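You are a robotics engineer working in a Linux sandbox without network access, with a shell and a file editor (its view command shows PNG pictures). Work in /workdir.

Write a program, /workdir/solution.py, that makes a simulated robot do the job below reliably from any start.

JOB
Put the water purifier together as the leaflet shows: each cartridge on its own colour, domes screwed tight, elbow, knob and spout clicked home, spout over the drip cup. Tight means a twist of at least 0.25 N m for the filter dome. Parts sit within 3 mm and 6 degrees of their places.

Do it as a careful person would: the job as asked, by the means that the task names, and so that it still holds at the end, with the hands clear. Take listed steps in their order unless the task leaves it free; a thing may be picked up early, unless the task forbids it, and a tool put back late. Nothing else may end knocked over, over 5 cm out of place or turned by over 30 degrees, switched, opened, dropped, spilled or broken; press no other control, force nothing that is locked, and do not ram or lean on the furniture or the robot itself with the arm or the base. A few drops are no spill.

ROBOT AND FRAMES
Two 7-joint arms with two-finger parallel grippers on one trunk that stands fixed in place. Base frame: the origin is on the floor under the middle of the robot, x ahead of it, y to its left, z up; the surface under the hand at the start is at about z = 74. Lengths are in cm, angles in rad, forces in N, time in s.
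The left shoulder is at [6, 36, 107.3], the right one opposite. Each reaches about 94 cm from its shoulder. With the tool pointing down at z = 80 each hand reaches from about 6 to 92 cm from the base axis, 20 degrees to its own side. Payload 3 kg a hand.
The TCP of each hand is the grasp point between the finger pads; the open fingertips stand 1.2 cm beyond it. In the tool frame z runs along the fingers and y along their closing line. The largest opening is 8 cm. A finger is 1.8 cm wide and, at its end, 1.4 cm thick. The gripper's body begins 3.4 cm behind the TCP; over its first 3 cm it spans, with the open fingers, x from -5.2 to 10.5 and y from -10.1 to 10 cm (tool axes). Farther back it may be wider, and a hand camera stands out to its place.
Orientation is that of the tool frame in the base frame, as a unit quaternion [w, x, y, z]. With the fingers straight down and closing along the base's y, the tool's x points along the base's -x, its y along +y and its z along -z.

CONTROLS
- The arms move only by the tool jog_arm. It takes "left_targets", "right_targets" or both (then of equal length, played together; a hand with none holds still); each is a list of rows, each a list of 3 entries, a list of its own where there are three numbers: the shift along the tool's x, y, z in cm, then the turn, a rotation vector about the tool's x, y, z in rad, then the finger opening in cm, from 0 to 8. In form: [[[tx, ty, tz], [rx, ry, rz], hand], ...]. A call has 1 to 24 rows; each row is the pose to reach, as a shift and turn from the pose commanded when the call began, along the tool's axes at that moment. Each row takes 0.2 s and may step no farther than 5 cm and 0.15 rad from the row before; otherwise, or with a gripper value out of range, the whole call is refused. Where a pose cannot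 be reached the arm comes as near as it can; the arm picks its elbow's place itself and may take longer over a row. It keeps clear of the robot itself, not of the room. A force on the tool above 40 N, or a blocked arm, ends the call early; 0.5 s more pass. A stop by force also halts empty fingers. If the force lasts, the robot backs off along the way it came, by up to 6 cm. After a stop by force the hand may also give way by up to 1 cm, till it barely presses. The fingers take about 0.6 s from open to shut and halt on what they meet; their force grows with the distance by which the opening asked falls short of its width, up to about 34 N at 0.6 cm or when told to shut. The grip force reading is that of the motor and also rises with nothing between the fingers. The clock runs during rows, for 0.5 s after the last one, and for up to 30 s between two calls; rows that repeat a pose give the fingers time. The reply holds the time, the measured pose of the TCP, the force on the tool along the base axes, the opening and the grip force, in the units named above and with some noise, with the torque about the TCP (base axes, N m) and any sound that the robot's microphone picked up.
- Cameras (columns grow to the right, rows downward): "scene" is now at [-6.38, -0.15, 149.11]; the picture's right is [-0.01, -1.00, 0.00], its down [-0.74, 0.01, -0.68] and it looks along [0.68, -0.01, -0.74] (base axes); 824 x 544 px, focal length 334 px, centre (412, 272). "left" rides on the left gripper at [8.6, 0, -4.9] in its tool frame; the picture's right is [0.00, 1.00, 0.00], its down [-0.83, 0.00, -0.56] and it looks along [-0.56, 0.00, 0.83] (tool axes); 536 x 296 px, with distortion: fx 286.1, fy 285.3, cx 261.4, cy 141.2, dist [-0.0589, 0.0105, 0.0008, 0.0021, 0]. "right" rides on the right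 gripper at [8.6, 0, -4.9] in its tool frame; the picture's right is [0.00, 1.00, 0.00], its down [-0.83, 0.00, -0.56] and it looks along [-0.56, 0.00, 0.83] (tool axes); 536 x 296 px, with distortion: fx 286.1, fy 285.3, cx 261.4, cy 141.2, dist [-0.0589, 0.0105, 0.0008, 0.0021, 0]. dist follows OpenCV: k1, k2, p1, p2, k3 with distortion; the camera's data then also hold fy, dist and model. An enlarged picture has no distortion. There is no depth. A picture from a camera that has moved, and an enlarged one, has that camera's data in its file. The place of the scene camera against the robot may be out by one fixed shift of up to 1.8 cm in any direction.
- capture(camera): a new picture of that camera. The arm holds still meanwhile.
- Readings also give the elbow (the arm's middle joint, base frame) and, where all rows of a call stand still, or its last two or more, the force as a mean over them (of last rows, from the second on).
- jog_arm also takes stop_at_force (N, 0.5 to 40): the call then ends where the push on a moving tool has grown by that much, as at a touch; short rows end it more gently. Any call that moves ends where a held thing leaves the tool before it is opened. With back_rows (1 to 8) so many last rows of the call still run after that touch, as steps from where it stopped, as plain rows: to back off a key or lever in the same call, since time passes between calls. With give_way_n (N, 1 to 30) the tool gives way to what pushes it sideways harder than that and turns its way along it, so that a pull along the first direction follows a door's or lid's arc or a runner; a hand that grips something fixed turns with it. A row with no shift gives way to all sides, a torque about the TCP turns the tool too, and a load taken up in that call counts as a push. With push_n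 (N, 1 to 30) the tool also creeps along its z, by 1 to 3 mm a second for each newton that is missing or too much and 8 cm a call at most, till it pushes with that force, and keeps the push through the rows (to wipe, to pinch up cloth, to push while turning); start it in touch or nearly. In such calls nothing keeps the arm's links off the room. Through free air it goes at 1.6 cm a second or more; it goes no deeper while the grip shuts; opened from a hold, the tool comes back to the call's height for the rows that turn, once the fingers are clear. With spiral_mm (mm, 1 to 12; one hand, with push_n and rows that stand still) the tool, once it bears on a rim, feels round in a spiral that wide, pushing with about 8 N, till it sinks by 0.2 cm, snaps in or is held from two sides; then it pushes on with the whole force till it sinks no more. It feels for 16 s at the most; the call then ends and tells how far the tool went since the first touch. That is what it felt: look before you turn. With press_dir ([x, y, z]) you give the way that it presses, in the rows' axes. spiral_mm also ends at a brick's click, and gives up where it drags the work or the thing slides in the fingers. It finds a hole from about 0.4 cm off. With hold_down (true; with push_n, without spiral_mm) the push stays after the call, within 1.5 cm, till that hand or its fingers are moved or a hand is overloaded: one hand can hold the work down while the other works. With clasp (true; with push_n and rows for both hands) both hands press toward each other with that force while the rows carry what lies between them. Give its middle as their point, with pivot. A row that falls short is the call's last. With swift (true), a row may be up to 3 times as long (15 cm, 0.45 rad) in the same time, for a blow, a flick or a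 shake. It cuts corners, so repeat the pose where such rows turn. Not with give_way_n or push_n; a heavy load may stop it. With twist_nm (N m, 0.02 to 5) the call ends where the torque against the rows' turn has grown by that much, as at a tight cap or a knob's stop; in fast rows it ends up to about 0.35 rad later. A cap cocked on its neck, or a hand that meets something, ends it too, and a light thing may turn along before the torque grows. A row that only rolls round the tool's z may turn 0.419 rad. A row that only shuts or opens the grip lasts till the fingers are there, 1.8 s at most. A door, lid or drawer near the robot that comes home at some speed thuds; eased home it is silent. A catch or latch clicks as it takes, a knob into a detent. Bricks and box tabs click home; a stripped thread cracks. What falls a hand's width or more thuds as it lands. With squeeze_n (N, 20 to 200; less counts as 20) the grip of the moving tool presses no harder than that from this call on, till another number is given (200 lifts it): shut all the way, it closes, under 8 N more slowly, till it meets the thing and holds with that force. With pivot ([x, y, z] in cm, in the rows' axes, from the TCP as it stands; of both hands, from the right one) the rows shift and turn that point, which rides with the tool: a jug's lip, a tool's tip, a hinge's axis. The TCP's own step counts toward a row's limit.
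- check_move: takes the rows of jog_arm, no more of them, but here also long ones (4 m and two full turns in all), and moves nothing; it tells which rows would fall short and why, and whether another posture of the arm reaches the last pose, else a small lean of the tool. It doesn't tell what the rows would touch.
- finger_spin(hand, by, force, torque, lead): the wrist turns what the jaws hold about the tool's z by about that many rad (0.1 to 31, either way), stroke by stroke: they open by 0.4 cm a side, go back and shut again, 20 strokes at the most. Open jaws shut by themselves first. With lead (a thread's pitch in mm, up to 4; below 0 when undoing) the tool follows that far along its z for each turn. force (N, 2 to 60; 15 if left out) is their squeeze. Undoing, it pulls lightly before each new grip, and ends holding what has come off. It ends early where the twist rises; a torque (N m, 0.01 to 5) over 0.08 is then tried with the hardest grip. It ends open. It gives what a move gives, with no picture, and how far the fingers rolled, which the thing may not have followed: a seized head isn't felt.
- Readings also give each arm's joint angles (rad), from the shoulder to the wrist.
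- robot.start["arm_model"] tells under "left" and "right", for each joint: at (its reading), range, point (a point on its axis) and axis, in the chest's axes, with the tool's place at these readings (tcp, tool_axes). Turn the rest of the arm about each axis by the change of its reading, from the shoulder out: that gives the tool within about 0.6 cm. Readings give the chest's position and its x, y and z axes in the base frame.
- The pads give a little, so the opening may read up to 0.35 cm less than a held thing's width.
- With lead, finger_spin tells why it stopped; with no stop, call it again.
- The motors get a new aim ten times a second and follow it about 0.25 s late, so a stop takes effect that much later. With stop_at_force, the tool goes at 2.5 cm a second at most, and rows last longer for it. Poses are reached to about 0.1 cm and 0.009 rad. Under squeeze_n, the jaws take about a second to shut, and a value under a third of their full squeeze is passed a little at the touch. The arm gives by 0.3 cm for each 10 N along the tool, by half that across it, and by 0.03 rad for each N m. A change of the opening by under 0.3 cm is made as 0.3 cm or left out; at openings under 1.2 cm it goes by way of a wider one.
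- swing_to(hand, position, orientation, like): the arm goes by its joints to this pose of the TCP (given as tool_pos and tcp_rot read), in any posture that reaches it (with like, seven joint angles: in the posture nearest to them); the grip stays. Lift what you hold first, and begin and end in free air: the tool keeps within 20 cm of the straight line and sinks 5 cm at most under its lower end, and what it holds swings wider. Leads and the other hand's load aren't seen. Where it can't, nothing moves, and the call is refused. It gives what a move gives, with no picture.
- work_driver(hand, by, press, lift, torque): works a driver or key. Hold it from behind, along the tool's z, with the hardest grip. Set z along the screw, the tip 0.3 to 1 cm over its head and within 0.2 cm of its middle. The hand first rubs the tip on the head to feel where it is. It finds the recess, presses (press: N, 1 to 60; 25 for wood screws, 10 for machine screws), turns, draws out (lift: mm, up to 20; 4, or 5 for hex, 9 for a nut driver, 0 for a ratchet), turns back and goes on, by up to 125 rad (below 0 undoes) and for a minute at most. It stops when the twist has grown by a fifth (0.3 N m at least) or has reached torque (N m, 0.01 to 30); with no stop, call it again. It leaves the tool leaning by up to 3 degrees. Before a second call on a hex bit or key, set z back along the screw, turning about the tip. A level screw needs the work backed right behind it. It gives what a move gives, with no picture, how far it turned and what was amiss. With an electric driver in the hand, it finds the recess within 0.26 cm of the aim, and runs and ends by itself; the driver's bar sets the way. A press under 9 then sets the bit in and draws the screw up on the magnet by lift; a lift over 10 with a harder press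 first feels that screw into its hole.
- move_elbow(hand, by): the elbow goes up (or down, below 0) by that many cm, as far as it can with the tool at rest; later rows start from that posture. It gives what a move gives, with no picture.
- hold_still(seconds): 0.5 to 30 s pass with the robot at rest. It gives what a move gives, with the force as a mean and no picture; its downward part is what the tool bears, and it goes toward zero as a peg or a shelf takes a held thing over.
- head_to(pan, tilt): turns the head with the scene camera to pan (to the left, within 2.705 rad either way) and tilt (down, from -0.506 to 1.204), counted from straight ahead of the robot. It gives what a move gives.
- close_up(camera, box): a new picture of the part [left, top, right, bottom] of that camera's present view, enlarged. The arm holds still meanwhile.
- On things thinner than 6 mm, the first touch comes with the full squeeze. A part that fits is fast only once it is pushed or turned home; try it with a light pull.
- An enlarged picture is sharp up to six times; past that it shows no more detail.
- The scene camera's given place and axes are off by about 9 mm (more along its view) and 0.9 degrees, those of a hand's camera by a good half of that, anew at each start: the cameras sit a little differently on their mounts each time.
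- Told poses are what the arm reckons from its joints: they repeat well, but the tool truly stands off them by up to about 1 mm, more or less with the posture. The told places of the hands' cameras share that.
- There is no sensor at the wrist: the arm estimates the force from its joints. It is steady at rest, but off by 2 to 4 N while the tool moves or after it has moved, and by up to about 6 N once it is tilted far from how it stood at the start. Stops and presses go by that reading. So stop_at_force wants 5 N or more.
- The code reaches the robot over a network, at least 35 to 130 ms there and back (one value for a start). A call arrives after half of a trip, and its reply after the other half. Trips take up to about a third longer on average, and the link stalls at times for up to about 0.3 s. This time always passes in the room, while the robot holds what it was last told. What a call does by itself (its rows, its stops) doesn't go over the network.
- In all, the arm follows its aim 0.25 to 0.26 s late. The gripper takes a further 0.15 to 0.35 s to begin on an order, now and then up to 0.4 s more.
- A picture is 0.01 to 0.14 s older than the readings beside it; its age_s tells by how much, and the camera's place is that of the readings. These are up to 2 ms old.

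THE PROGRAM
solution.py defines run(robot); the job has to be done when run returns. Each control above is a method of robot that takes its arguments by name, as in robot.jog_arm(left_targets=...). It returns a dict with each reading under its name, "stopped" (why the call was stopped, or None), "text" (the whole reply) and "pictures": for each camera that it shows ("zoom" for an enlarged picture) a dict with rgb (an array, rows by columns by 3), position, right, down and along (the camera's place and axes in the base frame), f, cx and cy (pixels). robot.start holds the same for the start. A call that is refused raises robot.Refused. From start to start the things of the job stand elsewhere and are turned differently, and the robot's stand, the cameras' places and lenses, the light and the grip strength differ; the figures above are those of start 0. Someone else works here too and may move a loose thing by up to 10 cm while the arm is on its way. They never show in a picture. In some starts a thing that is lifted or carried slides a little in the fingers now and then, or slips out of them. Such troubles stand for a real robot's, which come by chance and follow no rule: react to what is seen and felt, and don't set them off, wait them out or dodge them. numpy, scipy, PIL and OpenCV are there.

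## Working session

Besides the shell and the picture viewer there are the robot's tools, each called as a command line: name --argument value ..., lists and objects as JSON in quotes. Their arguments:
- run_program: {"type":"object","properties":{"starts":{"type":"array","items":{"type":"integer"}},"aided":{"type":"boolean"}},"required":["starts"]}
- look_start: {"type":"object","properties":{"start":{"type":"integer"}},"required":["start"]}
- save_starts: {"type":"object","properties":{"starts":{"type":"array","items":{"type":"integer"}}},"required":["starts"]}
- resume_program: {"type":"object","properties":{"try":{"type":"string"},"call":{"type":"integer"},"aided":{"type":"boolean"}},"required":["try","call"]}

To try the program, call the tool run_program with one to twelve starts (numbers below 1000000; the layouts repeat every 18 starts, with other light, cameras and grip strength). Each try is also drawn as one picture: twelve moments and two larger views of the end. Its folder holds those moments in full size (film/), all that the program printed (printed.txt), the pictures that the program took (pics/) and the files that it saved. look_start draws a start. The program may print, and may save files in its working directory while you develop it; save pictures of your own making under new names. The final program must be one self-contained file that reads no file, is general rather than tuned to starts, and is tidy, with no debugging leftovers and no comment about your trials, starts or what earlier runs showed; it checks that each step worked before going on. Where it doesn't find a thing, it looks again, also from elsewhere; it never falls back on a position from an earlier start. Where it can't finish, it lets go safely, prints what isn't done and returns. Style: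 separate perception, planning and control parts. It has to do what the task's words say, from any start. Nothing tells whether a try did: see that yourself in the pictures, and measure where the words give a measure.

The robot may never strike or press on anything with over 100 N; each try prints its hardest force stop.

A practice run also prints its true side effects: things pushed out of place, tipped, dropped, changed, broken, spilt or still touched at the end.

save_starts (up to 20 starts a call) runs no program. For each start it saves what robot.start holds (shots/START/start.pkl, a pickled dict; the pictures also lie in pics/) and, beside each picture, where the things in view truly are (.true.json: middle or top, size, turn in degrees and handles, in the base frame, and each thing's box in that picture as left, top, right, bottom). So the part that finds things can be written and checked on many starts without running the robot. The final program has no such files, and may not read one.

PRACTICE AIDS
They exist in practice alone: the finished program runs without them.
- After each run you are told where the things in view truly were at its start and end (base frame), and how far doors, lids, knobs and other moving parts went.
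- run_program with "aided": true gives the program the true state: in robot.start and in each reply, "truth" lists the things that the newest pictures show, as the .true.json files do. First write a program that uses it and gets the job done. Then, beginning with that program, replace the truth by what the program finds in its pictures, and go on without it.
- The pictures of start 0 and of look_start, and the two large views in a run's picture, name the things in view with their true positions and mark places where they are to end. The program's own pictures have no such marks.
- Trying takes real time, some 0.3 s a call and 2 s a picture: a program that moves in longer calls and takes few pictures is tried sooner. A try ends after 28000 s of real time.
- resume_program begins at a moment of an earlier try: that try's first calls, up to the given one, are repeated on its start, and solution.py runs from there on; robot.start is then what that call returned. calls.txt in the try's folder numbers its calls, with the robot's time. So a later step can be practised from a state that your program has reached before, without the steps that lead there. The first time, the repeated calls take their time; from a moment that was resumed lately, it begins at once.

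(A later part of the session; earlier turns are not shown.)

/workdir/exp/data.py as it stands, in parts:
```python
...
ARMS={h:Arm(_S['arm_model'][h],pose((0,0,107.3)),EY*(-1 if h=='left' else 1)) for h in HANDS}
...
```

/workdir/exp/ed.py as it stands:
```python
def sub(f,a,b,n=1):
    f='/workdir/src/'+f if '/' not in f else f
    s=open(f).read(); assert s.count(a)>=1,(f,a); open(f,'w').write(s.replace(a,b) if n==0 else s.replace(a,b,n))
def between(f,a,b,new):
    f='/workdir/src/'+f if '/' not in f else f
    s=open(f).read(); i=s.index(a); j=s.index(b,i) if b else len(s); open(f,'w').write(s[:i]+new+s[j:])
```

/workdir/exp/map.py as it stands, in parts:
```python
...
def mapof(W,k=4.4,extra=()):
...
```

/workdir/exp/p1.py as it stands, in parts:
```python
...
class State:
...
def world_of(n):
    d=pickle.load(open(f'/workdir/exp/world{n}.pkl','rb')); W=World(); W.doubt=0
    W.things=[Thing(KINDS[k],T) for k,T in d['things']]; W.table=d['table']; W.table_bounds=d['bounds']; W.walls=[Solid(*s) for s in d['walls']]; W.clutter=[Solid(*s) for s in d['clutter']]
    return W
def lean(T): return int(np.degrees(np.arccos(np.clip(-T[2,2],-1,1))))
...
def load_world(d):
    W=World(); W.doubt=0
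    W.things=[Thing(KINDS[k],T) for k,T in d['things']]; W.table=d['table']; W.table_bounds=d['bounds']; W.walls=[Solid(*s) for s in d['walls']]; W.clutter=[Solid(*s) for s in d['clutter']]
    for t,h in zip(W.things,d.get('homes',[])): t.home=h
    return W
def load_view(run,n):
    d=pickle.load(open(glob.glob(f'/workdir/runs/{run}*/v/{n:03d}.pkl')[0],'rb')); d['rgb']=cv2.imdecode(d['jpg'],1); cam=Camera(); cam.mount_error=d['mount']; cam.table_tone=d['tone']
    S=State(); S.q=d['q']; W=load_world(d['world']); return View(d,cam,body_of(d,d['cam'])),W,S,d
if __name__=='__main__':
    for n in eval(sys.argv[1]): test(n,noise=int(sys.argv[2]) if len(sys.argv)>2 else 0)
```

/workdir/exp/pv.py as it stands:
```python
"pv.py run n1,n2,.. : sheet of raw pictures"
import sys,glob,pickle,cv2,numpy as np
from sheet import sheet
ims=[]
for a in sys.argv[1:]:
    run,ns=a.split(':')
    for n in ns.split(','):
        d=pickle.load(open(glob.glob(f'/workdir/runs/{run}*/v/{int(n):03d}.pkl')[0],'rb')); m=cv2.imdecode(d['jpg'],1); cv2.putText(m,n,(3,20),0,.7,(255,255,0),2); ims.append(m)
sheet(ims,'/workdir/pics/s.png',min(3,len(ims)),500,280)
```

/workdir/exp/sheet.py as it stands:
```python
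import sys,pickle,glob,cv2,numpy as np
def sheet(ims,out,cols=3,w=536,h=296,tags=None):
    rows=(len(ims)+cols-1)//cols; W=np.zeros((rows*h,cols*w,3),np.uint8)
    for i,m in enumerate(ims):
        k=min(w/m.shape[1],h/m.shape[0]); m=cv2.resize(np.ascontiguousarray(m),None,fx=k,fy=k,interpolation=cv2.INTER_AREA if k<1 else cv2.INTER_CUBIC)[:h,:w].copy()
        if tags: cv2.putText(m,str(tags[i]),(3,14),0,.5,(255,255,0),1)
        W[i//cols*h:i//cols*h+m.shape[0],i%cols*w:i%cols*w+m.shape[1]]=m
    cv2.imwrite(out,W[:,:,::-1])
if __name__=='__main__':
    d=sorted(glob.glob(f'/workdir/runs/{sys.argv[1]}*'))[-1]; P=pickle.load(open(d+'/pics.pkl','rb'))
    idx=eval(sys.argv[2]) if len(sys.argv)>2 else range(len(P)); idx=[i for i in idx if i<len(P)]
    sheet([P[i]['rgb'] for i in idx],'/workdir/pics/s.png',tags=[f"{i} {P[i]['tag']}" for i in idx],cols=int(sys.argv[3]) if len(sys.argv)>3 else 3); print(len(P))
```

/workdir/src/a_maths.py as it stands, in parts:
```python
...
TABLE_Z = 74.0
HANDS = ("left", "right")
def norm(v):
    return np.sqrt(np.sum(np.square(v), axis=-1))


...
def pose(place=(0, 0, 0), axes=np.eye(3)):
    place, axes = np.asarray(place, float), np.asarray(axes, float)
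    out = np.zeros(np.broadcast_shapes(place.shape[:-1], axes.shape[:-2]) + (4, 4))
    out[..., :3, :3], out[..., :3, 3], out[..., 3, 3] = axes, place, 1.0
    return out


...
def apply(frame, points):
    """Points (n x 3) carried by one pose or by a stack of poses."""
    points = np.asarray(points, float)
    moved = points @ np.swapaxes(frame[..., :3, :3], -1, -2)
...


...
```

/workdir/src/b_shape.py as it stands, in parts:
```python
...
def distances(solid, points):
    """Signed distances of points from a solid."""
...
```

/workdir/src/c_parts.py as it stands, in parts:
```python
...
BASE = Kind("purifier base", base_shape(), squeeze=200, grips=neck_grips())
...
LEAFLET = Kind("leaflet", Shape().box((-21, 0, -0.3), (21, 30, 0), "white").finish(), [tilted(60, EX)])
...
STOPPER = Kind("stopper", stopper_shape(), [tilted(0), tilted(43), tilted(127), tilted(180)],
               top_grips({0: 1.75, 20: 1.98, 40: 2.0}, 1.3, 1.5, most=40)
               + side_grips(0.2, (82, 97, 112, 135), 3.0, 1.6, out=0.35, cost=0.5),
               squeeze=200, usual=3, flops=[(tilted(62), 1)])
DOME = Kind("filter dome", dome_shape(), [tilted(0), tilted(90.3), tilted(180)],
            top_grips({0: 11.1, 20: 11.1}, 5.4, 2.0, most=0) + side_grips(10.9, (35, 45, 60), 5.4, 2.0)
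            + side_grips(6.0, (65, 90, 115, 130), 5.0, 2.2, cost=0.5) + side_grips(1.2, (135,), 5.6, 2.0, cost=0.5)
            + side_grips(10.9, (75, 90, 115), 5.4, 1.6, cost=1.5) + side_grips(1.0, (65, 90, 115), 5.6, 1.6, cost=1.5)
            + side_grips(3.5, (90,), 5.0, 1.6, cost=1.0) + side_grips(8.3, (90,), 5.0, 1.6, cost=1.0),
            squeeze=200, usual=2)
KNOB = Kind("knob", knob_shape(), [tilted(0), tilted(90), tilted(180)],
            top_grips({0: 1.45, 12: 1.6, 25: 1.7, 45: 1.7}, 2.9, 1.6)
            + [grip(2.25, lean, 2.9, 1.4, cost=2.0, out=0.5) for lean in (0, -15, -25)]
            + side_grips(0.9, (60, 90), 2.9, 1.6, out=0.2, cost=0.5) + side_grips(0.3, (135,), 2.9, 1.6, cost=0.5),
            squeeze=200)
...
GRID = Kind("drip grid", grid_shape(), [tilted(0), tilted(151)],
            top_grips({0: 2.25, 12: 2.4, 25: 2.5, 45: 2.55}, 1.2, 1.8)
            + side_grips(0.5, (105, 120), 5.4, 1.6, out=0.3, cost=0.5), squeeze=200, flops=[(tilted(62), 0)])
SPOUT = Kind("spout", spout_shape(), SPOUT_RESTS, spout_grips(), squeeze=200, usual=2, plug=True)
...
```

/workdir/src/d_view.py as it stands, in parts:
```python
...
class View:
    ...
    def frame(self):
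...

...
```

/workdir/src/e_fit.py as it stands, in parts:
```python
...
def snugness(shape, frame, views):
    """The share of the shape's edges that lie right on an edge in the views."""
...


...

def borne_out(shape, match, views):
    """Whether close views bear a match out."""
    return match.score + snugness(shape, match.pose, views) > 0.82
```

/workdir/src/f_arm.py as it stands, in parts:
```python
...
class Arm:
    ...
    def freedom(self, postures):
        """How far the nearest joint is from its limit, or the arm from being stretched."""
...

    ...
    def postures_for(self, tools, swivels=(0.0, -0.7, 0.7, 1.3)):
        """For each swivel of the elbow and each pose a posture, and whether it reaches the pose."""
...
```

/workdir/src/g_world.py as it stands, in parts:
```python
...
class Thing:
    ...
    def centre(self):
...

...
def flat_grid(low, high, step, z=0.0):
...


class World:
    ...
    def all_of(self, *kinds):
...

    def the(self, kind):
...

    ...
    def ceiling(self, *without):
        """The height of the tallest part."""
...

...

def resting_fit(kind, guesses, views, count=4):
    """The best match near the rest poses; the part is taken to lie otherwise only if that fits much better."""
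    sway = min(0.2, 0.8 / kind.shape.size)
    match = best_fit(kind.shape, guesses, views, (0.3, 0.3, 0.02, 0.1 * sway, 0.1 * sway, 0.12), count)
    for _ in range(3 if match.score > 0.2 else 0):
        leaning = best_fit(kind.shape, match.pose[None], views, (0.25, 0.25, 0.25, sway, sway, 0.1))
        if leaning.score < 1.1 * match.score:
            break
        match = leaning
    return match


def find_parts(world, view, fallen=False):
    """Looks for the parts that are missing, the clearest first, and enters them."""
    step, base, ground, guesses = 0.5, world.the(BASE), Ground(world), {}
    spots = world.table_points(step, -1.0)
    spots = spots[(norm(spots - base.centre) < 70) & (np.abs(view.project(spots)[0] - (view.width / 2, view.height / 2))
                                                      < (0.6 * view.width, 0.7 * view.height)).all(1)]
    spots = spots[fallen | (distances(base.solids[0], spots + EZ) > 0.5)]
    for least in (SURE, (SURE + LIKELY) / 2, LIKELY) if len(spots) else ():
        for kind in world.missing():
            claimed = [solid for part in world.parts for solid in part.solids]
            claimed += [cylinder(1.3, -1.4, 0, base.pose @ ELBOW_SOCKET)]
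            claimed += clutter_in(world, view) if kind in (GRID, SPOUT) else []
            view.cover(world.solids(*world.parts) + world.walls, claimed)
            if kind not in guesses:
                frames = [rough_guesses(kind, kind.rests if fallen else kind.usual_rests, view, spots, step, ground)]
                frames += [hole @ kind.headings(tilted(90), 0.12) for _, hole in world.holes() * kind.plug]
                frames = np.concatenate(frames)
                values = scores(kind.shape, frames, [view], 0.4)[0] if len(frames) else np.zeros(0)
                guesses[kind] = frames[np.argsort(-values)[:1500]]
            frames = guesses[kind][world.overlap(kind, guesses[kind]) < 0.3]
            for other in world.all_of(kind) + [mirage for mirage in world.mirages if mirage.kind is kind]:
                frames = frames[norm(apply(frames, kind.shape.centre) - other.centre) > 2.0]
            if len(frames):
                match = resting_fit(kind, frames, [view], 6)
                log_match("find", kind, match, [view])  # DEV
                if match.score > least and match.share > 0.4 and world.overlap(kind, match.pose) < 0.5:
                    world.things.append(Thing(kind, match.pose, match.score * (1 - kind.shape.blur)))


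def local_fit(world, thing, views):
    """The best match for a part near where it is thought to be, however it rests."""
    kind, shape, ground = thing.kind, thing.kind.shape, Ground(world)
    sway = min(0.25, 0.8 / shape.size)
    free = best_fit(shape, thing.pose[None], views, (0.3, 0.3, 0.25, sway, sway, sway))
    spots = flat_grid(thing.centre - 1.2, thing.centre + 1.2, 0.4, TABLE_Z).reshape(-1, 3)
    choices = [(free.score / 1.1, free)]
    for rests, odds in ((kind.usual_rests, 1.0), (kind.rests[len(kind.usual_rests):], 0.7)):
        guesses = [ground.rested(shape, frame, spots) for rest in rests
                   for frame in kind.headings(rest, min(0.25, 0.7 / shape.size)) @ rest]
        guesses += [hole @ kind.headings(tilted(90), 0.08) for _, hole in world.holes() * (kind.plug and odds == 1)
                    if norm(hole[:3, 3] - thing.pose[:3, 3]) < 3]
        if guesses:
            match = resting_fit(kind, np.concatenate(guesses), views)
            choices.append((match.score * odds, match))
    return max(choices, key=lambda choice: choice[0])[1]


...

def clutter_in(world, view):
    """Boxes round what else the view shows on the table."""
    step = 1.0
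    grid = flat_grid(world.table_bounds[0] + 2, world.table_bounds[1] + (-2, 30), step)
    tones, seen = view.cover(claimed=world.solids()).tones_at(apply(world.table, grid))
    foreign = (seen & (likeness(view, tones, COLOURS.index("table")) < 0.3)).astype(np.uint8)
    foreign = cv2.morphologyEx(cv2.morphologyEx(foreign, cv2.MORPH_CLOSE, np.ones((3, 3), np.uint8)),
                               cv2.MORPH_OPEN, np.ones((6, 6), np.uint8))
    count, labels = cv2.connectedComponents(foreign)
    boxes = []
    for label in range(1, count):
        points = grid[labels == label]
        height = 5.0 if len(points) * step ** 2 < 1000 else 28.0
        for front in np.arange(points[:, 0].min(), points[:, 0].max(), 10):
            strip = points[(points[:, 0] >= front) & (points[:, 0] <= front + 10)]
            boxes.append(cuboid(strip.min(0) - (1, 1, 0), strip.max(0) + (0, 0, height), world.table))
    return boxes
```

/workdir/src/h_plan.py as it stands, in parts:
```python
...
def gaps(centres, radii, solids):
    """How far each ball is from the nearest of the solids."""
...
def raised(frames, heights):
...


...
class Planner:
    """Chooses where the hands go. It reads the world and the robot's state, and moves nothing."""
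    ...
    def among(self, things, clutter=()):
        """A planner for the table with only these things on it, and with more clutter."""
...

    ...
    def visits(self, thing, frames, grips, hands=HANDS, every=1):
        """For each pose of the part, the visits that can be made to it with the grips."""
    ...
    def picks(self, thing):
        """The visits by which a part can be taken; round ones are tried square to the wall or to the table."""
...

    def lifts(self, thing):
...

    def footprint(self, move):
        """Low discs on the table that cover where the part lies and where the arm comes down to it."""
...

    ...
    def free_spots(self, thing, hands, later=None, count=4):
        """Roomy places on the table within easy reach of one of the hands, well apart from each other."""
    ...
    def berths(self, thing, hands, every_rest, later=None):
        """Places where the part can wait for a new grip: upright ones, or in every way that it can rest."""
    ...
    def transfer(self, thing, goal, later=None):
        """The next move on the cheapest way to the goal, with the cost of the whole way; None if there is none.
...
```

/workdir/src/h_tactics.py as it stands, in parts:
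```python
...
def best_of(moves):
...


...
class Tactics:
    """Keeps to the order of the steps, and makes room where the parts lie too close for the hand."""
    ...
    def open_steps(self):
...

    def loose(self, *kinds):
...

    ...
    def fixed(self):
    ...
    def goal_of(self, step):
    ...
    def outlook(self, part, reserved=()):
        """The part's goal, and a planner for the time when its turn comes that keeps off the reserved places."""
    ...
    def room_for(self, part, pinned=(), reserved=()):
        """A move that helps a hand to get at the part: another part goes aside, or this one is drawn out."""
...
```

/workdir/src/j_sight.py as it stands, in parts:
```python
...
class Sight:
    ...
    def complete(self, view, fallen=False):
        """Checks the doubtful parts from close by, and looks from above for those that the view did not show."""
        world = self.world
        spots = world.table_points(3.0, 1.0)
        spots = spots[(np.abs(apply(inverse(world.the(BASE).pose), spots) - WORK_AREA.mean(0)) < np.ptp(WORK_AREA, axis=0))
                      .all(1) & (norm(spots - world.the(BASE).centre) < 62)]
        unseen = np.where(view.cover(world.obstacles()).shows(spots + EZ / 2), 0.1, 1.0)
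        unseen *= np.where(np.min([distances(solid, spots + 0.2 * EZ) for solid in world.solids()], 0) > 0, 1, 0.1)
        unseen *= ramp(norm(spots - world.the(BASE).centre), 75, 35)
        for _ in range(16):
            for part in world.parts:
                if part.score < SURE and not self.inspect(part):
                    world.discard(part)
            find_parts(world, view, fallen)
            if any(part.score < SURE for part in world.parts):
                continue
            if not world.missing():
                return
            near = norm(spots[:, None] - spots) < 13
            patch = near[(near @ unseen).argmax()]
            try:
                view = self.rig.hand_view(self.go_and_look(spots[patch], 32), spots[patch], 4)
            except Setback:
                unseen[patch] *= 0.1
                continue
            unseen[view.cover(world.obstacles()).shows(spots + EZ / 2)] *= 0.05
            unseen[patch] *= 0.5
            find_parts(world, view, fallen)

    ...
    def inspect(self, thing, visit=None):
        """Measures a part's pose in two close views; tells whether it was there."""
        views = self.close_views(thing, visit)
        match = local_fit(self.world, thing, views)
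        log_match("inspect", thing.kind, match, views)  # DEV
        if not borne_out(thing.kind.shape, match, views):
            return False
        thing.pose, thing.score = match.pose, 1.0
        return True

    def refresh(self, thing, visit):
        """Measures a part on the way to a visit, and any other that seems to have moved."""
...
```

```bash
cd /workdir/exp; export OMP_NUM_THREADS=1 OPENBLAS_NUM_THREADS=1; cat ed.py; mkdir -p old/src_ctx9; cp ../src/*.py old/src_ctx9/; python3 - <<'E'
from ed import *
sub('g_world.py','''            claimed += clutter_in(world, view) if kind in (GRID, SPOUT) else []
''','''            claimed += clutter_in(world, view, 120) if kind in BARE_METAL else []
''')
sub('g_world.py','''def clutter_in(world, view):
    """Boxes round what else the view shows on the table."""
    step = 1.0
    grid = flat_grid(world.table_bounds[0] + 2, world.table_bounds[1] + (-2, 30), step)
''','''def clutter_in(world, view, least_area=0):
    """Boxes round what else the view shows on the table."""
    grid = flat_grid(world.table_bounds[0] + 2, world.table_bounds[1] + (-2, 30), 1.0)
''')
sub('g_world.py','''    for label in range(1, count):
        points = grid[labels == label]
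        height = 5.0 if len(points) * step ** 2 < 1000 else 28.0
        for front in np.arange(points[:, 0].min(), points[:, 0].max(), 10):
''','''    for label in range(1, count):
        points = grid[labels == label]
        height = 5.0 if len(points) < 1000 else 28.0
        for front in np.arange(points[:, 0].min(), points[:, 0].max(), 10) if len(points) > least_area else ():
''')
sub('c_parts.py','''KIT = [''','''BARE_METAL = (GRID, SPOUT)                # they have no colour of their own to be told by
KIT = [''')
between('e_fit.py','''

def borne_out(''','''> 0.82
''','') if False else None
s=open('/workdir/src/e_fit.py').read(); s=s[:s.index('\n\ndef borne_out(')]; open('/workdir/src/e_fit.py','w').write(s)
sub('g_world.py','''def resting_fit(''','''def sunken(kind, frame):
    """Whether a part at this pose would reach into the table."""
    return apply(frame, kind.shape.hull)[:, 2].min() < TABLE_Z - 0.6


def borne_out(kind, match, views):
    """Whether close views bear a match out."""
    return match.score + snugness(kind.shape, match.pose, views) > (1.15 if kind in BARE_METAL else 0.82)


def resting_fit(''')
sub('g_world.py','''        if leaning.score < 1.1 * match.score:''','''        if leaning.score < 1.1 * match.score or sunken(kind, leaning.pose):''')
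sub('g_world.py','''    choices = [(free.score / 1.1, free)]''','''    choices = [] if sunken(kind, free.pose) else [(free.score / 1.1, free)]''')
sub('j_sight.py','borne_out(thing.kind.shape, match, views)','borne_out(thing.kind, match, views)')
sub('j_sight.py','''            unseen[patch] *= 0.5
''','''            unseen[patch] *= 0.2
''')
sub('j_sight.py','''        thing.pose, thing.score = match.pose, 1.0
        return True
''','''        thing.pose, thing.score = match.pose, 1.0
        self.world.clutter = [box for box in self.world.clutter if distances(box, thing.centre) > 1.0]
        return True
''')
E
cat > g1.py <<'E'
from p1 import *
for n in (41,56):
    v,W,S,d=load_view('034_start55',n); W.things=[t for t in W.things if t.kind is not GRID]; find_parts(W,v); print([(t.centre.round(1),t.score) for t in W.all_of(GRID)])
def end(run):
    W=load_world(pickle.load(open(glob.glob(f'/workdir/runs/{run}*/end.pkl')[0],'rb'))); W.paint={0:'white',1:'black',2:'orange'}; S=State(); P=Planner(W,S); TT=Tactics(W,P)
    for t in W.things: t.home=None if t.home is None else TT.steps[t.home]
    return W,P,TT
W,P,TT=end('034_start62'); step=TT.open_steps()[0]; goal=TT.goal_of(step)
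for t in TT.loose(): print(t.kind.name,t.centre.round(1),180-lean(t.pose))
t=TT.loose(STOPPER)[0]; print(goal.release[:3,3], len(P.picks(t)), len(P.visits(t,goal.release[None],[g for g in t.kind.grips if g.final])[0]),[norm((goal.release[:3,3]-a.shoulder)[:2]) for a in ARMS.values()])
print(W.the(LEAFLET).pose.round(2), W.the(BASE).pose.round(2))
E
python3 g1.py; grep -E "PLAN|SETBACK" ../runs/034_start62/log.txt | cut -c1-150 | head -16
```

```text
def sub(f,a,b,n=1):
    f='/workdir/src/'+f if '/' not in f else f
    s=open(f).read(); assert s.count(a)>=1,(f,a); open(f,'w').write(s.replace(a,b) if n==0 else s.replace(a,b,n))
def between(f,a,b,new):
    f='/workdir/src/'+f if '/' not in f else f
    s=open(f).read(); i=s.index(a); j=s.index(b,i) if b else len(s); open(f,'w').write(s[:i]+new+s[j:])
[(array([ 20.2, -61.3,  75.1]), 0.553638172939999)]
[]
filter dome [ 68.7 -19.4  80.2] 1
filter dome [ 82.3 -29.1  76.8] 91
hose elbow [45.1 19.8 75. ] 90
stopper [ 72.5 -29.5  75.3] 1
knob [ 49.  -17.4  75. ] 1
drip cup [ 89.6 -14.9  74.9] 1
drip grid [ 60.8 -34.   75.1] 1
spout [65.5 35.7 75.4] 99
filter dome [ 78.  -18.2  80.2] 1
[77.456 -5.908 87.07 ] 0 104 [np.float64(82.83895327185726), np.float64(77.53419655526642)]
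[[ 0.18  0.49 -0.85 85.9 ]
 [-0.98  0.09 -0.16 17.27]
 [ 0.    0.87  0.5  74.19]
 [ 0.    0.    0.    1.  ]] [[ 0.19  0.98 -0.   71.1 ]
 [-0.98  0.19 -0.    3.03]
 [-0.    0.    1.   73.97]
 [ 0.    0.    0.    1.  ]]
 278 PLAN sealing ring | stopper 13.9 right grip 0 lean 1  ([43.0, 30.1, 75.0], None) clock 142.3
 325 PLAN sealing ring | purifier base 1.5 right grip 49 lean 20  ([70.6, 2.7, 74.0], None) clock 177.6
 402 PLAN sealing ring | sealing ring 2.2 left grip 1 lean 1  goal clock 229.4
 462 PLAN sealing ring | sealing ring 2.4 left grip 1 lean 0  goal clock 266.1
 538 PLAN sealing ring | sealing ring 2.5 right grip 0 lean 0  goal clock 312.9
 616 PLAN white cartridge | white cartridge 1.5 right grip 2 lean 21  goal clock 352.6
 709 PLAN black cartridge | black cartridge 1.4 right grip 2 lean 20  goal clock 399.8
 787 PLAN orange cartridge | orange cartridge 1.5 left grip 1 lean 20  goal clock 446.8
 889 PLAN stopper | stopper 1.7 left grip 2 lean 20  goal clock 495.0
 981 PLAN stopper | stopper 2.2 left grip 2 lean 21  goal clock 538.7
1173 SETBACK no stopper can be taken to its place
1334 SETBACK no stopper can be taken to its place
1505 SETBACK no stopper can be taken to its place
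1658 SETBACK no stopper can be taken to its place
1810 SETBACK no stopper can be taken to its place
1970 SETBACK no stopper can be taken to its place
```

```bash
cd /workdir/exp; export OMP_NUM_THREADS=1 OPENBLAS_NUM_THREADS=1; cat map.py | head -30; cat >> p1.py <<'E'
E
python3 - <<'E'
s=open('p1.py').read()
s=s.replace("if __name__=='__main__':","""def end(run,name='end.pkl'):
    W=load_world(pickle.load(open(glob.glob(f'/workdir/runs/{run}*/{name}')[0],'rb'))); W.paint={0:'white',1:'black',2:'orange'}; S=State(); P=Planner(W,S); TT=Tactics(W,P)
    for t in W.things: t.home=None if t.home is None else TT.steps[t.home]
    return W,P,TT
def nm(t): return '%s%s'%(t.kind.name[-5:],t.centre[:2].round().astype(int).tolist())
def trace():
    depth=[0]
    for cls,name in ((Tactics,'clearing'),(Tactics,'aside'),(Planner,'transfer'),(Planner,'strokes')):
        def wrap(f,name=name):
            def g(self,part,*a,**k):
                t0=time.time(); print('  '*depth[0]+name,nm(part),getattr(a[0],'__name__','') if a else ''); depth[0]+=1; r=f(self,part,*a,**k); depth[0]-=1
                print('  '*depth[0]+'->',(len(r) if isinstance(r,list) else r and (nm(r.thing),round(r.cost,1))),'%.0fs'%(time.time()-t0)); return r
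            g.__name__=name; return g
        setattr(cls,name,wrap(getattr(cls,name)))
if __name__=='__main__':""")
open('p1.py','w').write(s)
E
cat > g1.py <<'E'
from p1 import *
W,P,TT=end('034_start62'); step=TT.open_steps()[0]; goal=TT.goal_of(step); trace()
for t in TT.loose(): print(nm(t),len(P.picks(t)),round(float(gaps(t.hull,0.,W.walls).min()),1))
m=TT.room_for(TT.loose(STOPPER)[0])
E
timeout 500 python3 g1.py | head -70
```

```text
from p1 import *
COL={'dome':(200,200,255),'ring':(90,90,90),'cartridge':(255,160,0),'stopper':(0,80,255),'knob':(255,0,0),'elbow':(0,255,255),'cup':(255,0,255),'grid':(0,255,0),'spout':(255,255,0),'base':(130,130,130),'board':(150,110,60),'block':(150,110,60),'leaflet':(255,255,255)}
def mapof(W,k=4.4,extra=()):
    im=np.zeros((int(100*k),int(135*k),3),np.uint8)
    px=lambda P:np.stack([(55-P[:,1])*k,(112-P[:,0])*k],1).astype(np.int32)
    def poly(s,c,fill=True):
        h=cv2.convexHull(px(hull_points(s) if s.half[2] else s.frame[:3,3]+s.radius*apply(spin(np.arange(12)*.52),EX)))
        cv2.fillConvexPoly(im,h,c) if fill else cv2.polylines(im,[h],True,c)
    for s in W.walls: poly(s,(60,60,0))
    for s in W.clutter: poly(s,(90,0,0))
    cv2.polylines(im,[px(apply(W.table,np.array([(W.table_bounds[i,0],W.table_bounds[j,1],0) for i,j in((0,0),(0,1),(1,1),(1,0))])))],True,(80,160,80))
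    for t in sorted(W.things,key=lambda t:t.kind in KIT):
        for s in t.solids: poly(s,COL[t.kind.name.split()[-1]],t.kind is not LEAFLET)
        if t.kind is DOME: cv2.circle(im,tuple(px(apply(t.pose,np.array([[0,0,11.]])))[0]),4,(255,0,0),-1)
        if t.kind is BASE:
            for p in px(apply(t.pose,np.array([n[:3,3] for n in NECKS]))): cv2.circle(im,tuple(p),int(2.7*k),(255,255,255))
    for s in extra: poly(s,(255,255,255),False)
    for y in(36,-36): cv2.circle(im,tuple(px(np.array([[14.,y,0]]))[0]),5,(255,255,255))
    return im
if __name__=='__main__':
    ns=eval(sys.argv[1]); sheet([mapof(world_of(n)) for n in ns],'/workdir/pics/s.png',3,594,440,tags=list(ns))
 dome[69, -19] 178 6.0
 dome[82, -29] 0 0.3
elbow[45, 20] 45 6.0
opper[72, -30] 0 6.0
knob[49, -17] 356 6.0
p cup[90, -15] 0 6.0
 grid[61, -34] 18 4.1
spout[65, 36] 9 6.0
 dome[78, -18] 59 6.0
clearing opper[72, -30] lifts
  aside  dome[69, -19] 
    transfer  dome[69, -19] 
    -> None 3s
  -> None 4s
-> None 5s
clearing opper[72, -30] strokes
  strokes opper[72, -30] 
  -> 0 1s
  strokes opper[72, -30] 
  -> 6 2s
  strokes opper[72, -30] 
  -> 6 3s
  strokes opper[72, -30] 
  -> 6 2s
  strokes opper[72, -30] 
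  -> 6 2s
  strokes opper[72, -30] 
  -> 6 1s
  strokes opper[72, -30] 
  -> 6 2s
  strokes opper[72, -30] 
  -> 0 1s
  aside  dome[69, -19] 
    transfer  dome[69, -19] 
    -> None 4s
  -> None 4s
-> None 20s
```

```bash
cd /workdir/exp; export OMP_NUM_THREADS=1 OPENBLAS_NUM_THREADS=1; cat > g1.py <<'E'
from p1 import *
W,P,TT=end('034_start62'); d=TT.loose(DOME)[0]
for i in (9,10,11):
    goal=TT.goal_of(TT.steps[i]); fin=[g for g in DOME.grips if g.final]
    print(goal.release[:3,3].round(1),[round(float(norm((goal.release[:3,3]-a.shoulder)[:2])),1) for a in ARMS.values()],len(P.visits(d,goal.release[None],fin)[0]),len(P.among(TT.fixed()+[d]).visits(d,goal.release[None],fin)[0]))
    tools=goal.release@DOME.symmetries@fin[0].frame
    for h in HANDS:
        q,ok=ARMS[h].postures_for(tools); print(h,ok.sum(),(ok&(ARMS[h].freedom(q)>.08)).sum(), [int(ARMS[h].postures_for(raised(tools,z))[1].sum()) for z in (4,8,10,11,12,14)])
print(W.ceiling(d)-74,[a.shoulder for a in ARMS.values()])
E
timeout 500 python3 g1.py | head -70; sed -n 60,140p ../src/f_arm.py
```

```text
[73.6 13.7 78.6] [71.1, 83.9] 24 24
left 96 94 [95, 95, 94, 94, 94, 94]
right 0 0 [0, 0, 0, 0, 0, 0]
[75.5  3.9 78.6] [76.6, 80.2] 24 24
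left 96 94 [96, 95, 95, 95, 94, 94]
right 93 89 [91, 0, 0, 0, 0, 0]
[77.5 -5.9 78.6] [82.8, 77.5] 23 23
left 0 0 [0, 0, 0, 0, 0, 0]
right 96 93 [96, 95, 95, 95, 94, 93]
14.69910808627506 [array([  6. ,  36. , 107.3]), array([  6. , -36. , 107.3])]
        """The balls round the arm at the model's posture, and the link that carries each."""
        shoulder, _, upper, elbow, wrist, _, flange = self.points
        back = unit((elbow - wrist) @ self.axes[4] * self.axes[4])
        panel, up = self.axes[5] * np.sign(self.axes[5] @ inward), -self.tool_at[:3, 2]
        balls = [(0, shoulder + side * self.axes[1], 6.3) for side in (-7, 7)]
        balls += [(1, shoulder + share * (upper - shoulder), 6.3) for share in (0.4, 0.6, 0.8)]
        balls += [(2, elbow + side * self.axes[3], 6.3) for side in (-5.5, 0, 5.5)]
        balls += [(4, wrist + far * back + side * panel, radius) for far, side, radius in
                  ((32, 0, 6.3), (26, 0, 6.0), (21, 2, 6.0), (16, 6, 4.8), (11, 8.5, 4.3), (6, 9, 4.3), (0, 8, 5.4))]
        balls += [(5, wrist, 5.4), (5, flange + 14.2 * up, 5.2), (5, flange + 9 * up, 5.2)]
        return np.array([link for link, _, _ in balls]), np.array([(*centre, radius) for _, centre, radius in balls])

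    def motions(self, postures):
        """How each link has moved from the model's posture."""
        angles = (postures - self.at)[..., None, None]
        motions = np.eye(4) + np.sin(angles) * self.screws + (1 - np.cos(angles)) * (self.screws @ self.screws)
        for joint in range(1, 7):
            motions[..., joint, :, :] = motions[..., joint - 1, :, :] @ motions[..., joint, :, :]
        return motions

    def tool(self, postures):
        return self.motions(postures)[..., 6, :, :] @ self.tool_at

    def ball_centres(self, postures):
        motions = self.motions(postures)[..., self.links, :3, :]
        return (motions[..., :3] @ self.balls[:, :3, None])[..., 0] + motions[..., 3]

    def body(self, posture, opening=None):
        """The arm as solids; given the opening, with its gripper."""
        balls = [ball(*pair) for pair in zip(self.ball_centres(posture), self.balls[:, 3])]
        if opening is not None:
            balls += carried(self.tool(posture), [ball(row[:3], row[3]) for row in gripper_balls(opening)])
        return balls + self.column

    def freedom(self, postures):
        """How far the nearest joint is from its limit, or the arm from being stretched."""
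        return np.minimum(np.minimum(postures - self.limits[0], self.limits[1] - postures).min(-1), postures[..., 3] - 0.5)

    def solve(self, tools, postures, rounds=25, easing=0):
        """Moves the postures by least steps to the tool's poses, as the robot does; tells which get there.

        For the first easing rounds the arm also uses its spare freedom to keep its joints off their limits.
        """
        postures = np.array(postures, float)
        for done in range(rounds + 1):
            motions = self.motions(postures)
            actual = motions[..., 6, :, :] @ self.tool_at
            errors = pose_errors(tools, actual)
            if done == rounds or (done >= easing and np.abs(errors).max() < 1e-4):
                break
            axes = (motions[..., :3, :3] @ self.axes[..., None])[..., 0]
            points = (motions[..., :3, :3] @ self.points[..., None])[..., 0] + motions[..., :3, 3]
            rates = np.concatenate([np.cross(axes, actual[..., None, :3, 3] - points) / 100, axes], -1)
            wish = (np.clip(postures, self.limits[0] + 0.45, self.limits[1] - 0.45) - postures)[..., None] * (done < easing)
            back = np.swapaxes(rates, -1, -2)
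            step = (wish + rates @ np.linalg.solve(back @ rates + 1e-4 * np.eye(6), errors[..., None] - back @ wish))[..., 0]
            step /= np.maximum(np.abs(step).max(-1, keepdims=True) / 0.35, 1)
            postures = np.clip(postures + step, *self.limits)
        return postures, norm(errors) < 2e-3

    def follow(self, tools, posture):
        """The postures that the arm takes as its tool passes through the poses, and whether it gets to all of them."""
        postures, arrives = [], True
        for tool in tools:
            posture, there = self.solve(tool, posture, 5)
            postures.append(posture)
            arrives = arrives & there
        return np.array(postures), arrives

    def postures_for(self, tools, swivels=(0.0, -0.7, 0.7, 1.3)):
        """For each swivel of the elbow and each pose a posture, and whether it reaches the pose."""
        seeds = np.tile(EASY_POSTURE, (len(swivels), len(tools), 1))
        reach, swivel = tools[:, :3, 3] - 20 * tools[:, :3, 2] - self.shoulder, np.array(swivels)[:, None]
        seeds[..., 0] = np.sign(self.axes[0, 2]) * np.arctan2(reach[:, 1], reach[:, 0]) + swivel
        seeds[..., 2] = -swivel * np.sign(self.axes[0] @ self.axes[2])
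        twist = np.swapaxes(self.tool(seeds)[..., :3, :3], -1, -2) @ tools[:, :3, :3]
        roll = np.arctan2(twist[..., 1, 0] - twist[..., 0, 1], twist[..., 0, 0] + twist[..., 1, 1])
        seeds[..., 6] += roll * np.sign(self.axes[6] @ self.tool_at[:3, 2])
        return self.solve(tools, np.clip(seeds, self.limits[0] + 0.2, self.limits[1] - 0.2), 22, easing=14)
```

```bash
cd /workdir/exp; export OMP_NUM_THREADS=1 OPENBLAS_NUM_THREADS=1; cat > g1.py <<'E'
from p1 import *
W,P,TT=end('034_start62'); d=TT.loose(DOME)[0]
goal,later=TT.outlook(d); picks=P.picks(d); print({p.hand for p in picks})
sp=P.free_spots(d,{'right'},later); print(np.round(sp,1)); B=P.berths(d,{'right'},False,later); print(len(B))
m=P.transfer(d,goal,later); print(m and m.cost)
st=TT.loose(STOPPER)[0]; w=best_of(Planner.lifts(P.among([t for t in W.things if t is not d]),st)); res=P.footprint(w); print([(s.frame[:2,3].round(),s.radius) for s in res])
goal,later=TT.outlook(d,res); sp=P.free_spots(d,{'right'},later); print(np.round(sp,1)); 
for e in (0,1):
    B=P.berths(d,{'right'},bool(e),later); print(len(B),[len(x) for x in P.visits(d,np.array([b.release for b in B]),DOME.grips,every=2)] if B else '',[len(x) for x in later.visits(d,np.array([b.release for b in B]),DOME.grips,every=2)] if B else '')
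from map import *
sheet([mapof(W,extra=res)],'/workdir/pics/s.png',1,594,440)
E
timeout 500 python3 g1.py | head -70
```

```text
{'right', 'left'}
[[ 69.1 -19.8  74. ]
 [ 56.1  24.3  74. ]]
2
None
[(array([ 65., -33.]), np.float64(4.25)), (array([ 67., -33.]), np.float64(4.25)), (array([ 68., -32.]), np.float64(4.25)), (array([ 70., -31.]), np.float64(4.25)), (array([ 71., -30.]), np.float64(4.25)), (array([ 72., -29.]), np.float64(4.25)), (array([ 74., -29.]), np.float64(4.25)), (array([ 75., -28.]), np.float64(4.25)), (array([ 77., -27.]), np.float64(4.25)), (array([ 78., -26.]), np.float64(4.25)), (array([ 80., -25.]), np.float64(4.25)), (array([ 66., -33.]), np.float64(5.2)), (array([ 68., -32.]), np.float64(5.2)), (array([ 70., -31.]), np.float64(5.2)), (array([ 72., -29.]), np.float64(5.2)), (array([ 75., -28.]), np.float64(5.2)), (array([ 77., -27.]), np.float64(5.2)), (array([ 79., -26.]), np.float64(5.2)), (array([ 68., -22.]), np.float64(3.9)), (array([ 70., -26.]), np.float64(3.6)), (array([ 72., -29.]), np.float64(6.8)), (array([ 67., -33.]), np.float64(4.6)), (array([ 78., -26.]), np.float64(4.6)), (array([ 72., -30.]), np.float64(6.531698403733581))]
[[56.1 24.3 74. ]]
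1 [154] [152]
7 [27, 28, 25, 30, 27, 24, 61] [26, 28, 24, 28, 27, 22, 61]
```

View /workdir/pics/s.png

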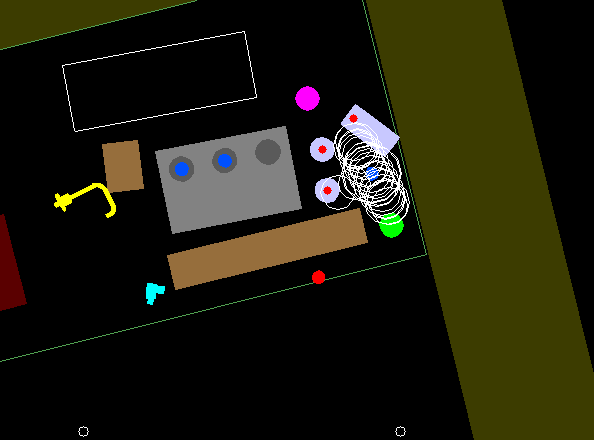

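```bash
cd /workdir/exp; grep -nE "PLAN|SETBACK" ../runs/034_start54/log.txt | grep -n knob | head -4 | cut -c1-160; L=$(grep -nE "PLAN knob \| knob" ../runs/034_start54/log.txt | head -1 | cut -d: -f1); sed -n "$((L-1)),$((L+15))p" ../runs/034_start54/log.txt | cut -c1-210; cat ../src/i_rig.py | sed -n 60,216p
```

```text
15:663:2427 PLAN knob | drip grid 33.3 right grip 2 lean 12  ([46.0, 11.6, 74.0], None) clock 1024.6
16:685:2496 PLAN knob | knob 26.0 right grip 16 lean 65 STROKE ([69.1, -43.1, 74.0], None) clock 1069.3
17:696:2528 PLAN knob | knob 26.1 right grip 16 lean 65 STROKE ([69.2, -43.1, 74.0], None) clock 1093.6
18:708:2571 PLAN knob | knob 26.0 right grip 16 lean 65 STROKE ([69.1, -43.1, 74.0], None) clock 1123.7
2493 inspect #242 knob 0.68 sh1.00 sn0.60 e9778899 [69.64, -46.27, 75.0] tilt 1 
2496 PLAN knob | knob 26.0 right grip 16 lean 65 STROKE ([69.1, -43.1, 74.0], None) clock 1069.3
2498     jog_a r 5  [66.98, -43.21, 95.87] F [-1.3, 0.6, 1.5] w 2.98 
2499 glance #244 knob 0.58 sh1.00 sn0.75 e7589879 [69.58, -46.31, 75.04] tilt 1 moved [-0.05, -0.05, 0.03, 1.72, 0.05, -1.13]
2503     jog_a r 16  [69.45, -45.0, 79.27] F [-0.5, 1.0, 0.8] w 0.0 
2507     jog_a r 14 {'stop_at_force': 5.0} [69.44, -44.98, 77.34] F [-0.8, 1.5, 1.3] w 0.0 stopped in row 13 (right hand): the force on the tool changed by as much as was asked; the commanded pose now lies on t
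2510     jog_a r 9 {'push_n': 6.0, 'press_dir': [-0.9072721330677522, -0.0034300345901798236, 0.4205300362892064]} [68.97, -41.93, 76.8] F [2.3, -2.2, 4.9] w 0.0 
2512     jog_a r 3  [68.9, -41.8, 78.09] F [-1.7, 0.6, -0.8] w 0.0 
2514     jog_a r 8  [68.91, -42.0, 95.77] F [-3.1, -0.8, -3.2] w 0.0 
2518     jog_a r 12  [62.59, -33.82, 94.62] F [-1.8, -0.5, -1.8] w 0.0 
2524     jog_a r 18  [69.23, -36.29, 94.57] F [-2.4, -0.5, -0.9] w 0.0 
2525 inspect #246 knob 0.70 sh1.00 sn0.73 e9688989 [69.69, -46.3, 74.98] tilt 0 
2528 PLAN knob | knob 26.1 right grip 16 lean 65 STROKE ([69.2, -43.1, 74.0], None) clock 1093.6
2536     jog_a r 22  [66.01, -41.7, 96.8] F [-2.7, 0.1, 0.6] w 0.0 
2538     jog_a r 5  [66.95, -43.18, 95.8] F [-2.1, -0.7, 0.2] w 0.0 
2538 glance #248 knob 0.13 sh0.00 sn0.00 e0000000 [69.69, -46.3, 74.98] tilt 0 moved [0.0, 0.0, 0.0, 0.0, 0.0, 0.0]
2542     jog_a r 16  [69.48, -45.0, 79.28] F [-2.0, 0.4, 0.2] w 0.0 

    def jog(self, hand, tools, **options):
        """Leads the tool through the poses, a row each; tells whether it got to the last."""
        for start in range(0, len(tools), 22):
            some = tools[start:start + 22]
            rows = [[step[:3, 3].round(5).tolist(), turn_vector(step[:3, :3]).round(5).tolist(), float(self.openings[hand])]
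                    for step in inverse(self.aims[hand]) @ some]
            arrived = self.call("jog_arm", **{f"{hand}_targets": rows}, **options)
            near, pressing = self.miss(hand, some[-1]) < 0.2, "stop_at_force" in options
            self.aims[hand] = blend(some[-1], self.tool(hand), [0.4 * near if arrived and (near or pressing) else 1])[0]
            if not arrived:
                return False
        return True

    def lead(self, hand, way, stride, **options):
        """Leads the tool on straight lines through the poses of a way; tells whether nothing stopped it."""
        return self.jog(hand, paced(np.array([self.aims[hand], *way]), stride, min(0.125, 0.04 + stride / 25)), **options)

    def miss(self, hand, tool):
        errors = pose_errors(tool, self.tool(hand))
        return max(100 * norm(errors[:3]), 10 * norm(errors[3:]))

    def move(self, hand, way, stride):
        """Leads the tool along a way on which it should meet nothing."""
        if not self.lead(hand, way, stride) or self.miss(hand, way[-1]) > 0.8:
            raise Setback(f"the {hand} hand did not get where it should ({self.readings['stopped']})")
        self.check_load(hand)

    def trim(self, hand, tool):
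        """Brings the tool exactly to a pose nearby."""
        for near in (0.06, 0.1):
            if self.miss(hand, tool) > near:
                self.move(hand, [tool], 0.6)

    def height_over(self, hand, tool):
        return self.tool(hand)[2, 3] - tool[2, 3]

    def feel(self, hand, tool, force=TOUCH, stride=0.2):
        """Lowers the tool to a pose unless it meets so much force; returns how high above that pose it ends."""
        self.lead(hand, [tool], stride, stop_at_force=force)
        return self.height_over(hand, tool)

    def press(self, hand, tool, force):
        """Pushes down toward a pose with that force, and eases off again."""
        self.feel(hand, raised(tool, -force * GIVE), force, CREEPING)
        slack = self.height_over(hand, self.aims[hand])
        if slack > 0.1:
            self.lead(hand, [raised(self.aims[hand], slack)], 0.4)

    def rub(self, hand, tool, force, **options):
        """Leads the tool to a pose while it bears down with that force."""
        self.lead(hand, [tool], 0.4, push_n=force, press_dir=(-self.aims[hand][2, :3]).tolist(), **options)

    def roll(self, hand, angle, lead=0.0, **options):
        """Rolls the tool about its z, going along it by the lead for each radian; tells whether nothing stopped it."""
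        angles = np.linspace(0, angle, int(abs(angle) / (0.2 if lead else 0.38)) + 2)[1:]
        return self.jog(hand, self.aims[hand] @ pose(np.outer(lead * angles, EZ)) @ spin(angles), **options)

    def swing(self, hand, route):
        """Goes along the postures by the joints, in legs short enough to keep to them."""
        longest, last = 4 if self.loads[hand] else 9, 0
        leg = longest
        while last < len(route) - 1:
            ahead = min(last + leg, len(route) - 1)
            tool = self.arms[hand].tool(route[ahead])
            try:
                arrived = self.call("swing_to", hand=hand, position=tool[:3, 3].tolist(), like=route[ahead].tolist(),
                                    orientation=np.roll(Rotation.from_matrix(tool[:3, :3]).as_quat(), 1).tolist())
            except Setback:
                if leg == 1:
                    raise
                leg //= 2
                continue
            if not arrived:
                raise Setback(f"a swing was stopped: {self.readings['stopped']}")
            self.check_load(hand)
            last, leg = ahead, longest

    def travel(self, planner, hand, goal, will_do=None):
        """Takes the hand through the air to a posture, or to another with the same pose of the tool that will do."""
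        if hand != self.busy_hand:
            resting, self.busy_hand = self.busy_hand, hand
            if resting:
                self.fly(planner, resting, PARKED)
        self.fly(planner, hand, goal, will_do)

    def fly(self, planner, hand, goal, will_do=None):
        if np.abs(self.posture(hand) - goal).max() < 0.02:
            return
        tools = planner.glide(hand, planner.route(hand, goal))
        if tools is not None:
            if not self.jog(hand, tools):
                raise Setback(f"the {hand} hand was stopped on its way: {self.readings['stopped']}")
            self.check_load(hand)
            there = self.miss(hand, tools[-1]) < 1.0
            if there and (will_do(self.posture(hand)) if will_do else np.abs(self.posture(hand) - goal).max() < 0.45):
                return
        self.swing(hand, planner.route(hand, goal))

    def park(self, planner):
        for hand in HANDS:
            self.fly(planner, hand, PARKED)
        self.busy_hand = None

    # ---- Fingers ----

    def set_fingers(self, hand, opening, **options):
        self.openings[hand] = opening
        self.jog(hand, np.array([self.aims[hand]] * 2), **options)

    def check_load(self, hand):
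        load = self.loads[hand]
        if load and not self.openings[hand] and not self.holds(hand, load.grip):
            raise Setback(f"the {load.thing.kind.name} slipped out of the fingers")

    # ---- Pictures ----

    def body_in_view_of(self, camera):
        return [solid for hand in HANDS for solid in (finger_solids(self.tool(hand), self.width(hand)) if hand == camera
                                                      else self.arms[hand].body(self.posture(hand), self.width(hand)))]

    def enlarged(self, camera, middle, size):
        """A picture of a part of the camera's view, kept inside its frame."""
        whole = PICTURE_SIZES[camera]
        size = whole * np.clip(np.max(size / whole), 1 / 6, 1)
        corner = np.clip(middle - size / 2, 0, whole - size)
        return self.robot.close_up(camera=camera, box=[int(edge) for edge in (*corner, *(corner + size))])["pictures"]["zoom"]

    def hand_view(self, hand, points=None, border=1.5):
        """What the hand's camera shows of the points and a border round them, or of everything."""
        middle, size = PICTURE_SIZES[hand] / 2, PICTURE_SIZES[hand]
        if points is not None:
            lens = self.robot.start["pictures"][hand]
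            local = apply(inverse(self.tool(hand) @ CAMERA_MOUNT), points)
            scales = lens["f"] / np.maximum(local[:, 2:], 3.0)
            pixels = np.clip(local[:, :2] * scales + (lens["cx"], lens["cy"]), 0, size)
            low, high = (pixels - border * scales).min(0), (pixels + border * scales).max(0)
            middle, size = (low + high) / 2, high - low
        picture = self.enlarged(hand, middle, size)
        log_picture(picture, hand, self)  # DEV
        return View(picture, self.cameras[hand], self.body_in_view_of(hand))

    def scene_view(self):
        return View(self.robot.capture(camera="scene")["pictures"]["scene"], self.cameras["scene"],
                    self.body_in_view_of("scene"))

    def mosaic(self, points):
        """The scene camera's view of the points, joined from enlarged pictures."""
        whole = self.robot.capture(camera="scene")["pictures"]["scene"]
        pixels = np.clip(View(whole, self.cameras["scene"]).project(points)[0], 0, PICTURE_SIZES["scene"])
        low, high, size = pixels.min(0), pixels.max(0), PICTURE_SIZES["scene"] / 4
        columns, rows = (np.linspace(low[i] + size[i] / 2, high[i] - size[i] / 2,
                                     max(int(np.ceil((high[i] - low[i] - 10) / (size[i] - 10))), 1)) for i in (0, 1))
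        tiles = [self.enlarged("scene", np.array([column, row]), size) for row in rows for column in columns]
        picture = stitched(whole, tiles)
        log_picture(picture, "scene", self)  # DEV
        return View(picture, self.cameras["scene"], self.body_in_view_of("scene"))
```

```bash
cd /workdir/exp; export OMP_NUM_THREADS=1 OPENBLAS_NUM_THREADS=1; cat > g1.py <<'E'
from p1 import *
W,P,TT=end('034_start54'); k=W.the(KNOB); print('knob centre to wall',distances(W.walls[0],k.centre))
for n in range(18):
    W=world_of(n); P=Planner(W,State()); out=[]
    for t in W.parts:
        g=float(distances(W.walls[0],t.hull).min())
        if g<4.5:
            Q=P.among([x for x in W.things if x.kind not in KIT]+[t]); out.append('%s gap %.1f c %.1f t%d picks %d'%(nm(t),g,distances(W.walls[0],t.centre),180-lean(t.pose),len(Q.picks(t))))
    print(n,'; '.join(out))
E
timeout 500 python3 g1.py | head -70; python3 pv.py 034_start54:241,242,244
```

```text
knob centre to wall 2.938522369866204
0 knob[70, -46] gap 0.1 c 1.5 t1 picks 0; p cup[82, -41] gap 2.0 c 4.7 t1 picks 3
1  dome[49, -68] gap 2.0 c 6.6 t91 picks 0; p cup[37, -66] gap 4.1 c 6.7 t0 picks 19
2  dome[47, -52] gap -0.0 c 5.4 t91 picks 1; p cup[61, -53] gap 3.2 c 5.9 t1 picks 13;  grid[39, -50] gap 3.8 c 6.5 t1 picks 7
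3  dome[66, -41] gap 0.6 c 7.0 t91 picks 18; p cup[56, -43] gap 3.8 c 6.5 t1 picks 19
4  grid[41, -58] gap 2.4 c 5.1 t1 picks 8;  dome[58, -60] gap 0.8 c 5.1 t91 picks 0;  dome[70, -59] gap 1.4 c 7.9 t91 picks 21
5 p cup[57, -57] gap 2.8 c 5.5 t1 picks 13;  dome[66, -55] gap 1.5 c 7.9 t91 picks 30
6  grid[38, -59] gap 3.0 c 5.7 t1 picks 12
7 p cup[60, -58] gap 4.2 c 6.9 t1 picks 20
8  grid[61, -34] gap 3.9 c 6.6 t1 picks 23;  dome[82, -29] gap 0.0 c 6.1 t90 picks 1
9 knob[73, -35] gap 4.3 c 5.7 t2 picks 23; p cup[50, -39] gap 3.5 c 6.2 t1 picks 18;  grid[58, -37] gap 3.9 c 6.6 t1 picks 19; opper[80, -35] gap 3.3 c 4.7 t43 picks 0
10  dome[62, -52] gap 0.4 c 6.3 t91 picks 7; p cup[49, -52] gap 3.4 c 6.1 t1 picks 13
11 
12 knob[66, -41] gap 1.5 c 3.0 t2 picks 3;  grid[58, -40] gap 3.0 c 5.7 t1 picks 13
13 p cup[44, -70] gap 2.2 c 4.8 t1 picks 3;  grid[26, -63] gap 3.7 c 6.4 t0 picks 5
14  dome[44, -53] gap 3.7 c 10.5 t91 picks 22; p cup[29, -54] gap 3.6 c 6.3 t2 picks 2;  grid[36, -55] gap 4.0 c 6.7 t1 picks 7;  dome[55, -55] gap 3.0 c 9.7 t91 picks 34
15  dome[54, -62] gap 0.3 c 3.5 t91 picks 0;  grid[36, -59] gap 1.9 c 4.6 t1 picks 2
16 opper[62, -52] gap 3.9 c 5.4 t1 picks 3; knob[78, -52] gap 2.9 c 4.4 t1 picks 9; p cup[47, -51] gap 4.1 c 6.8 t1 picks 19;  grid[70, -52] gap 2.0 c 4.6 t1 picks 3
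17  grid[45, -56] gap 3.6 c 6.3 t1 picks 16;  dome[69, -53] gap 3.4 c 9.5 t91 picks 19;  dome[78, -56] gap 1.2 c 7.8 t91 picks 10
```

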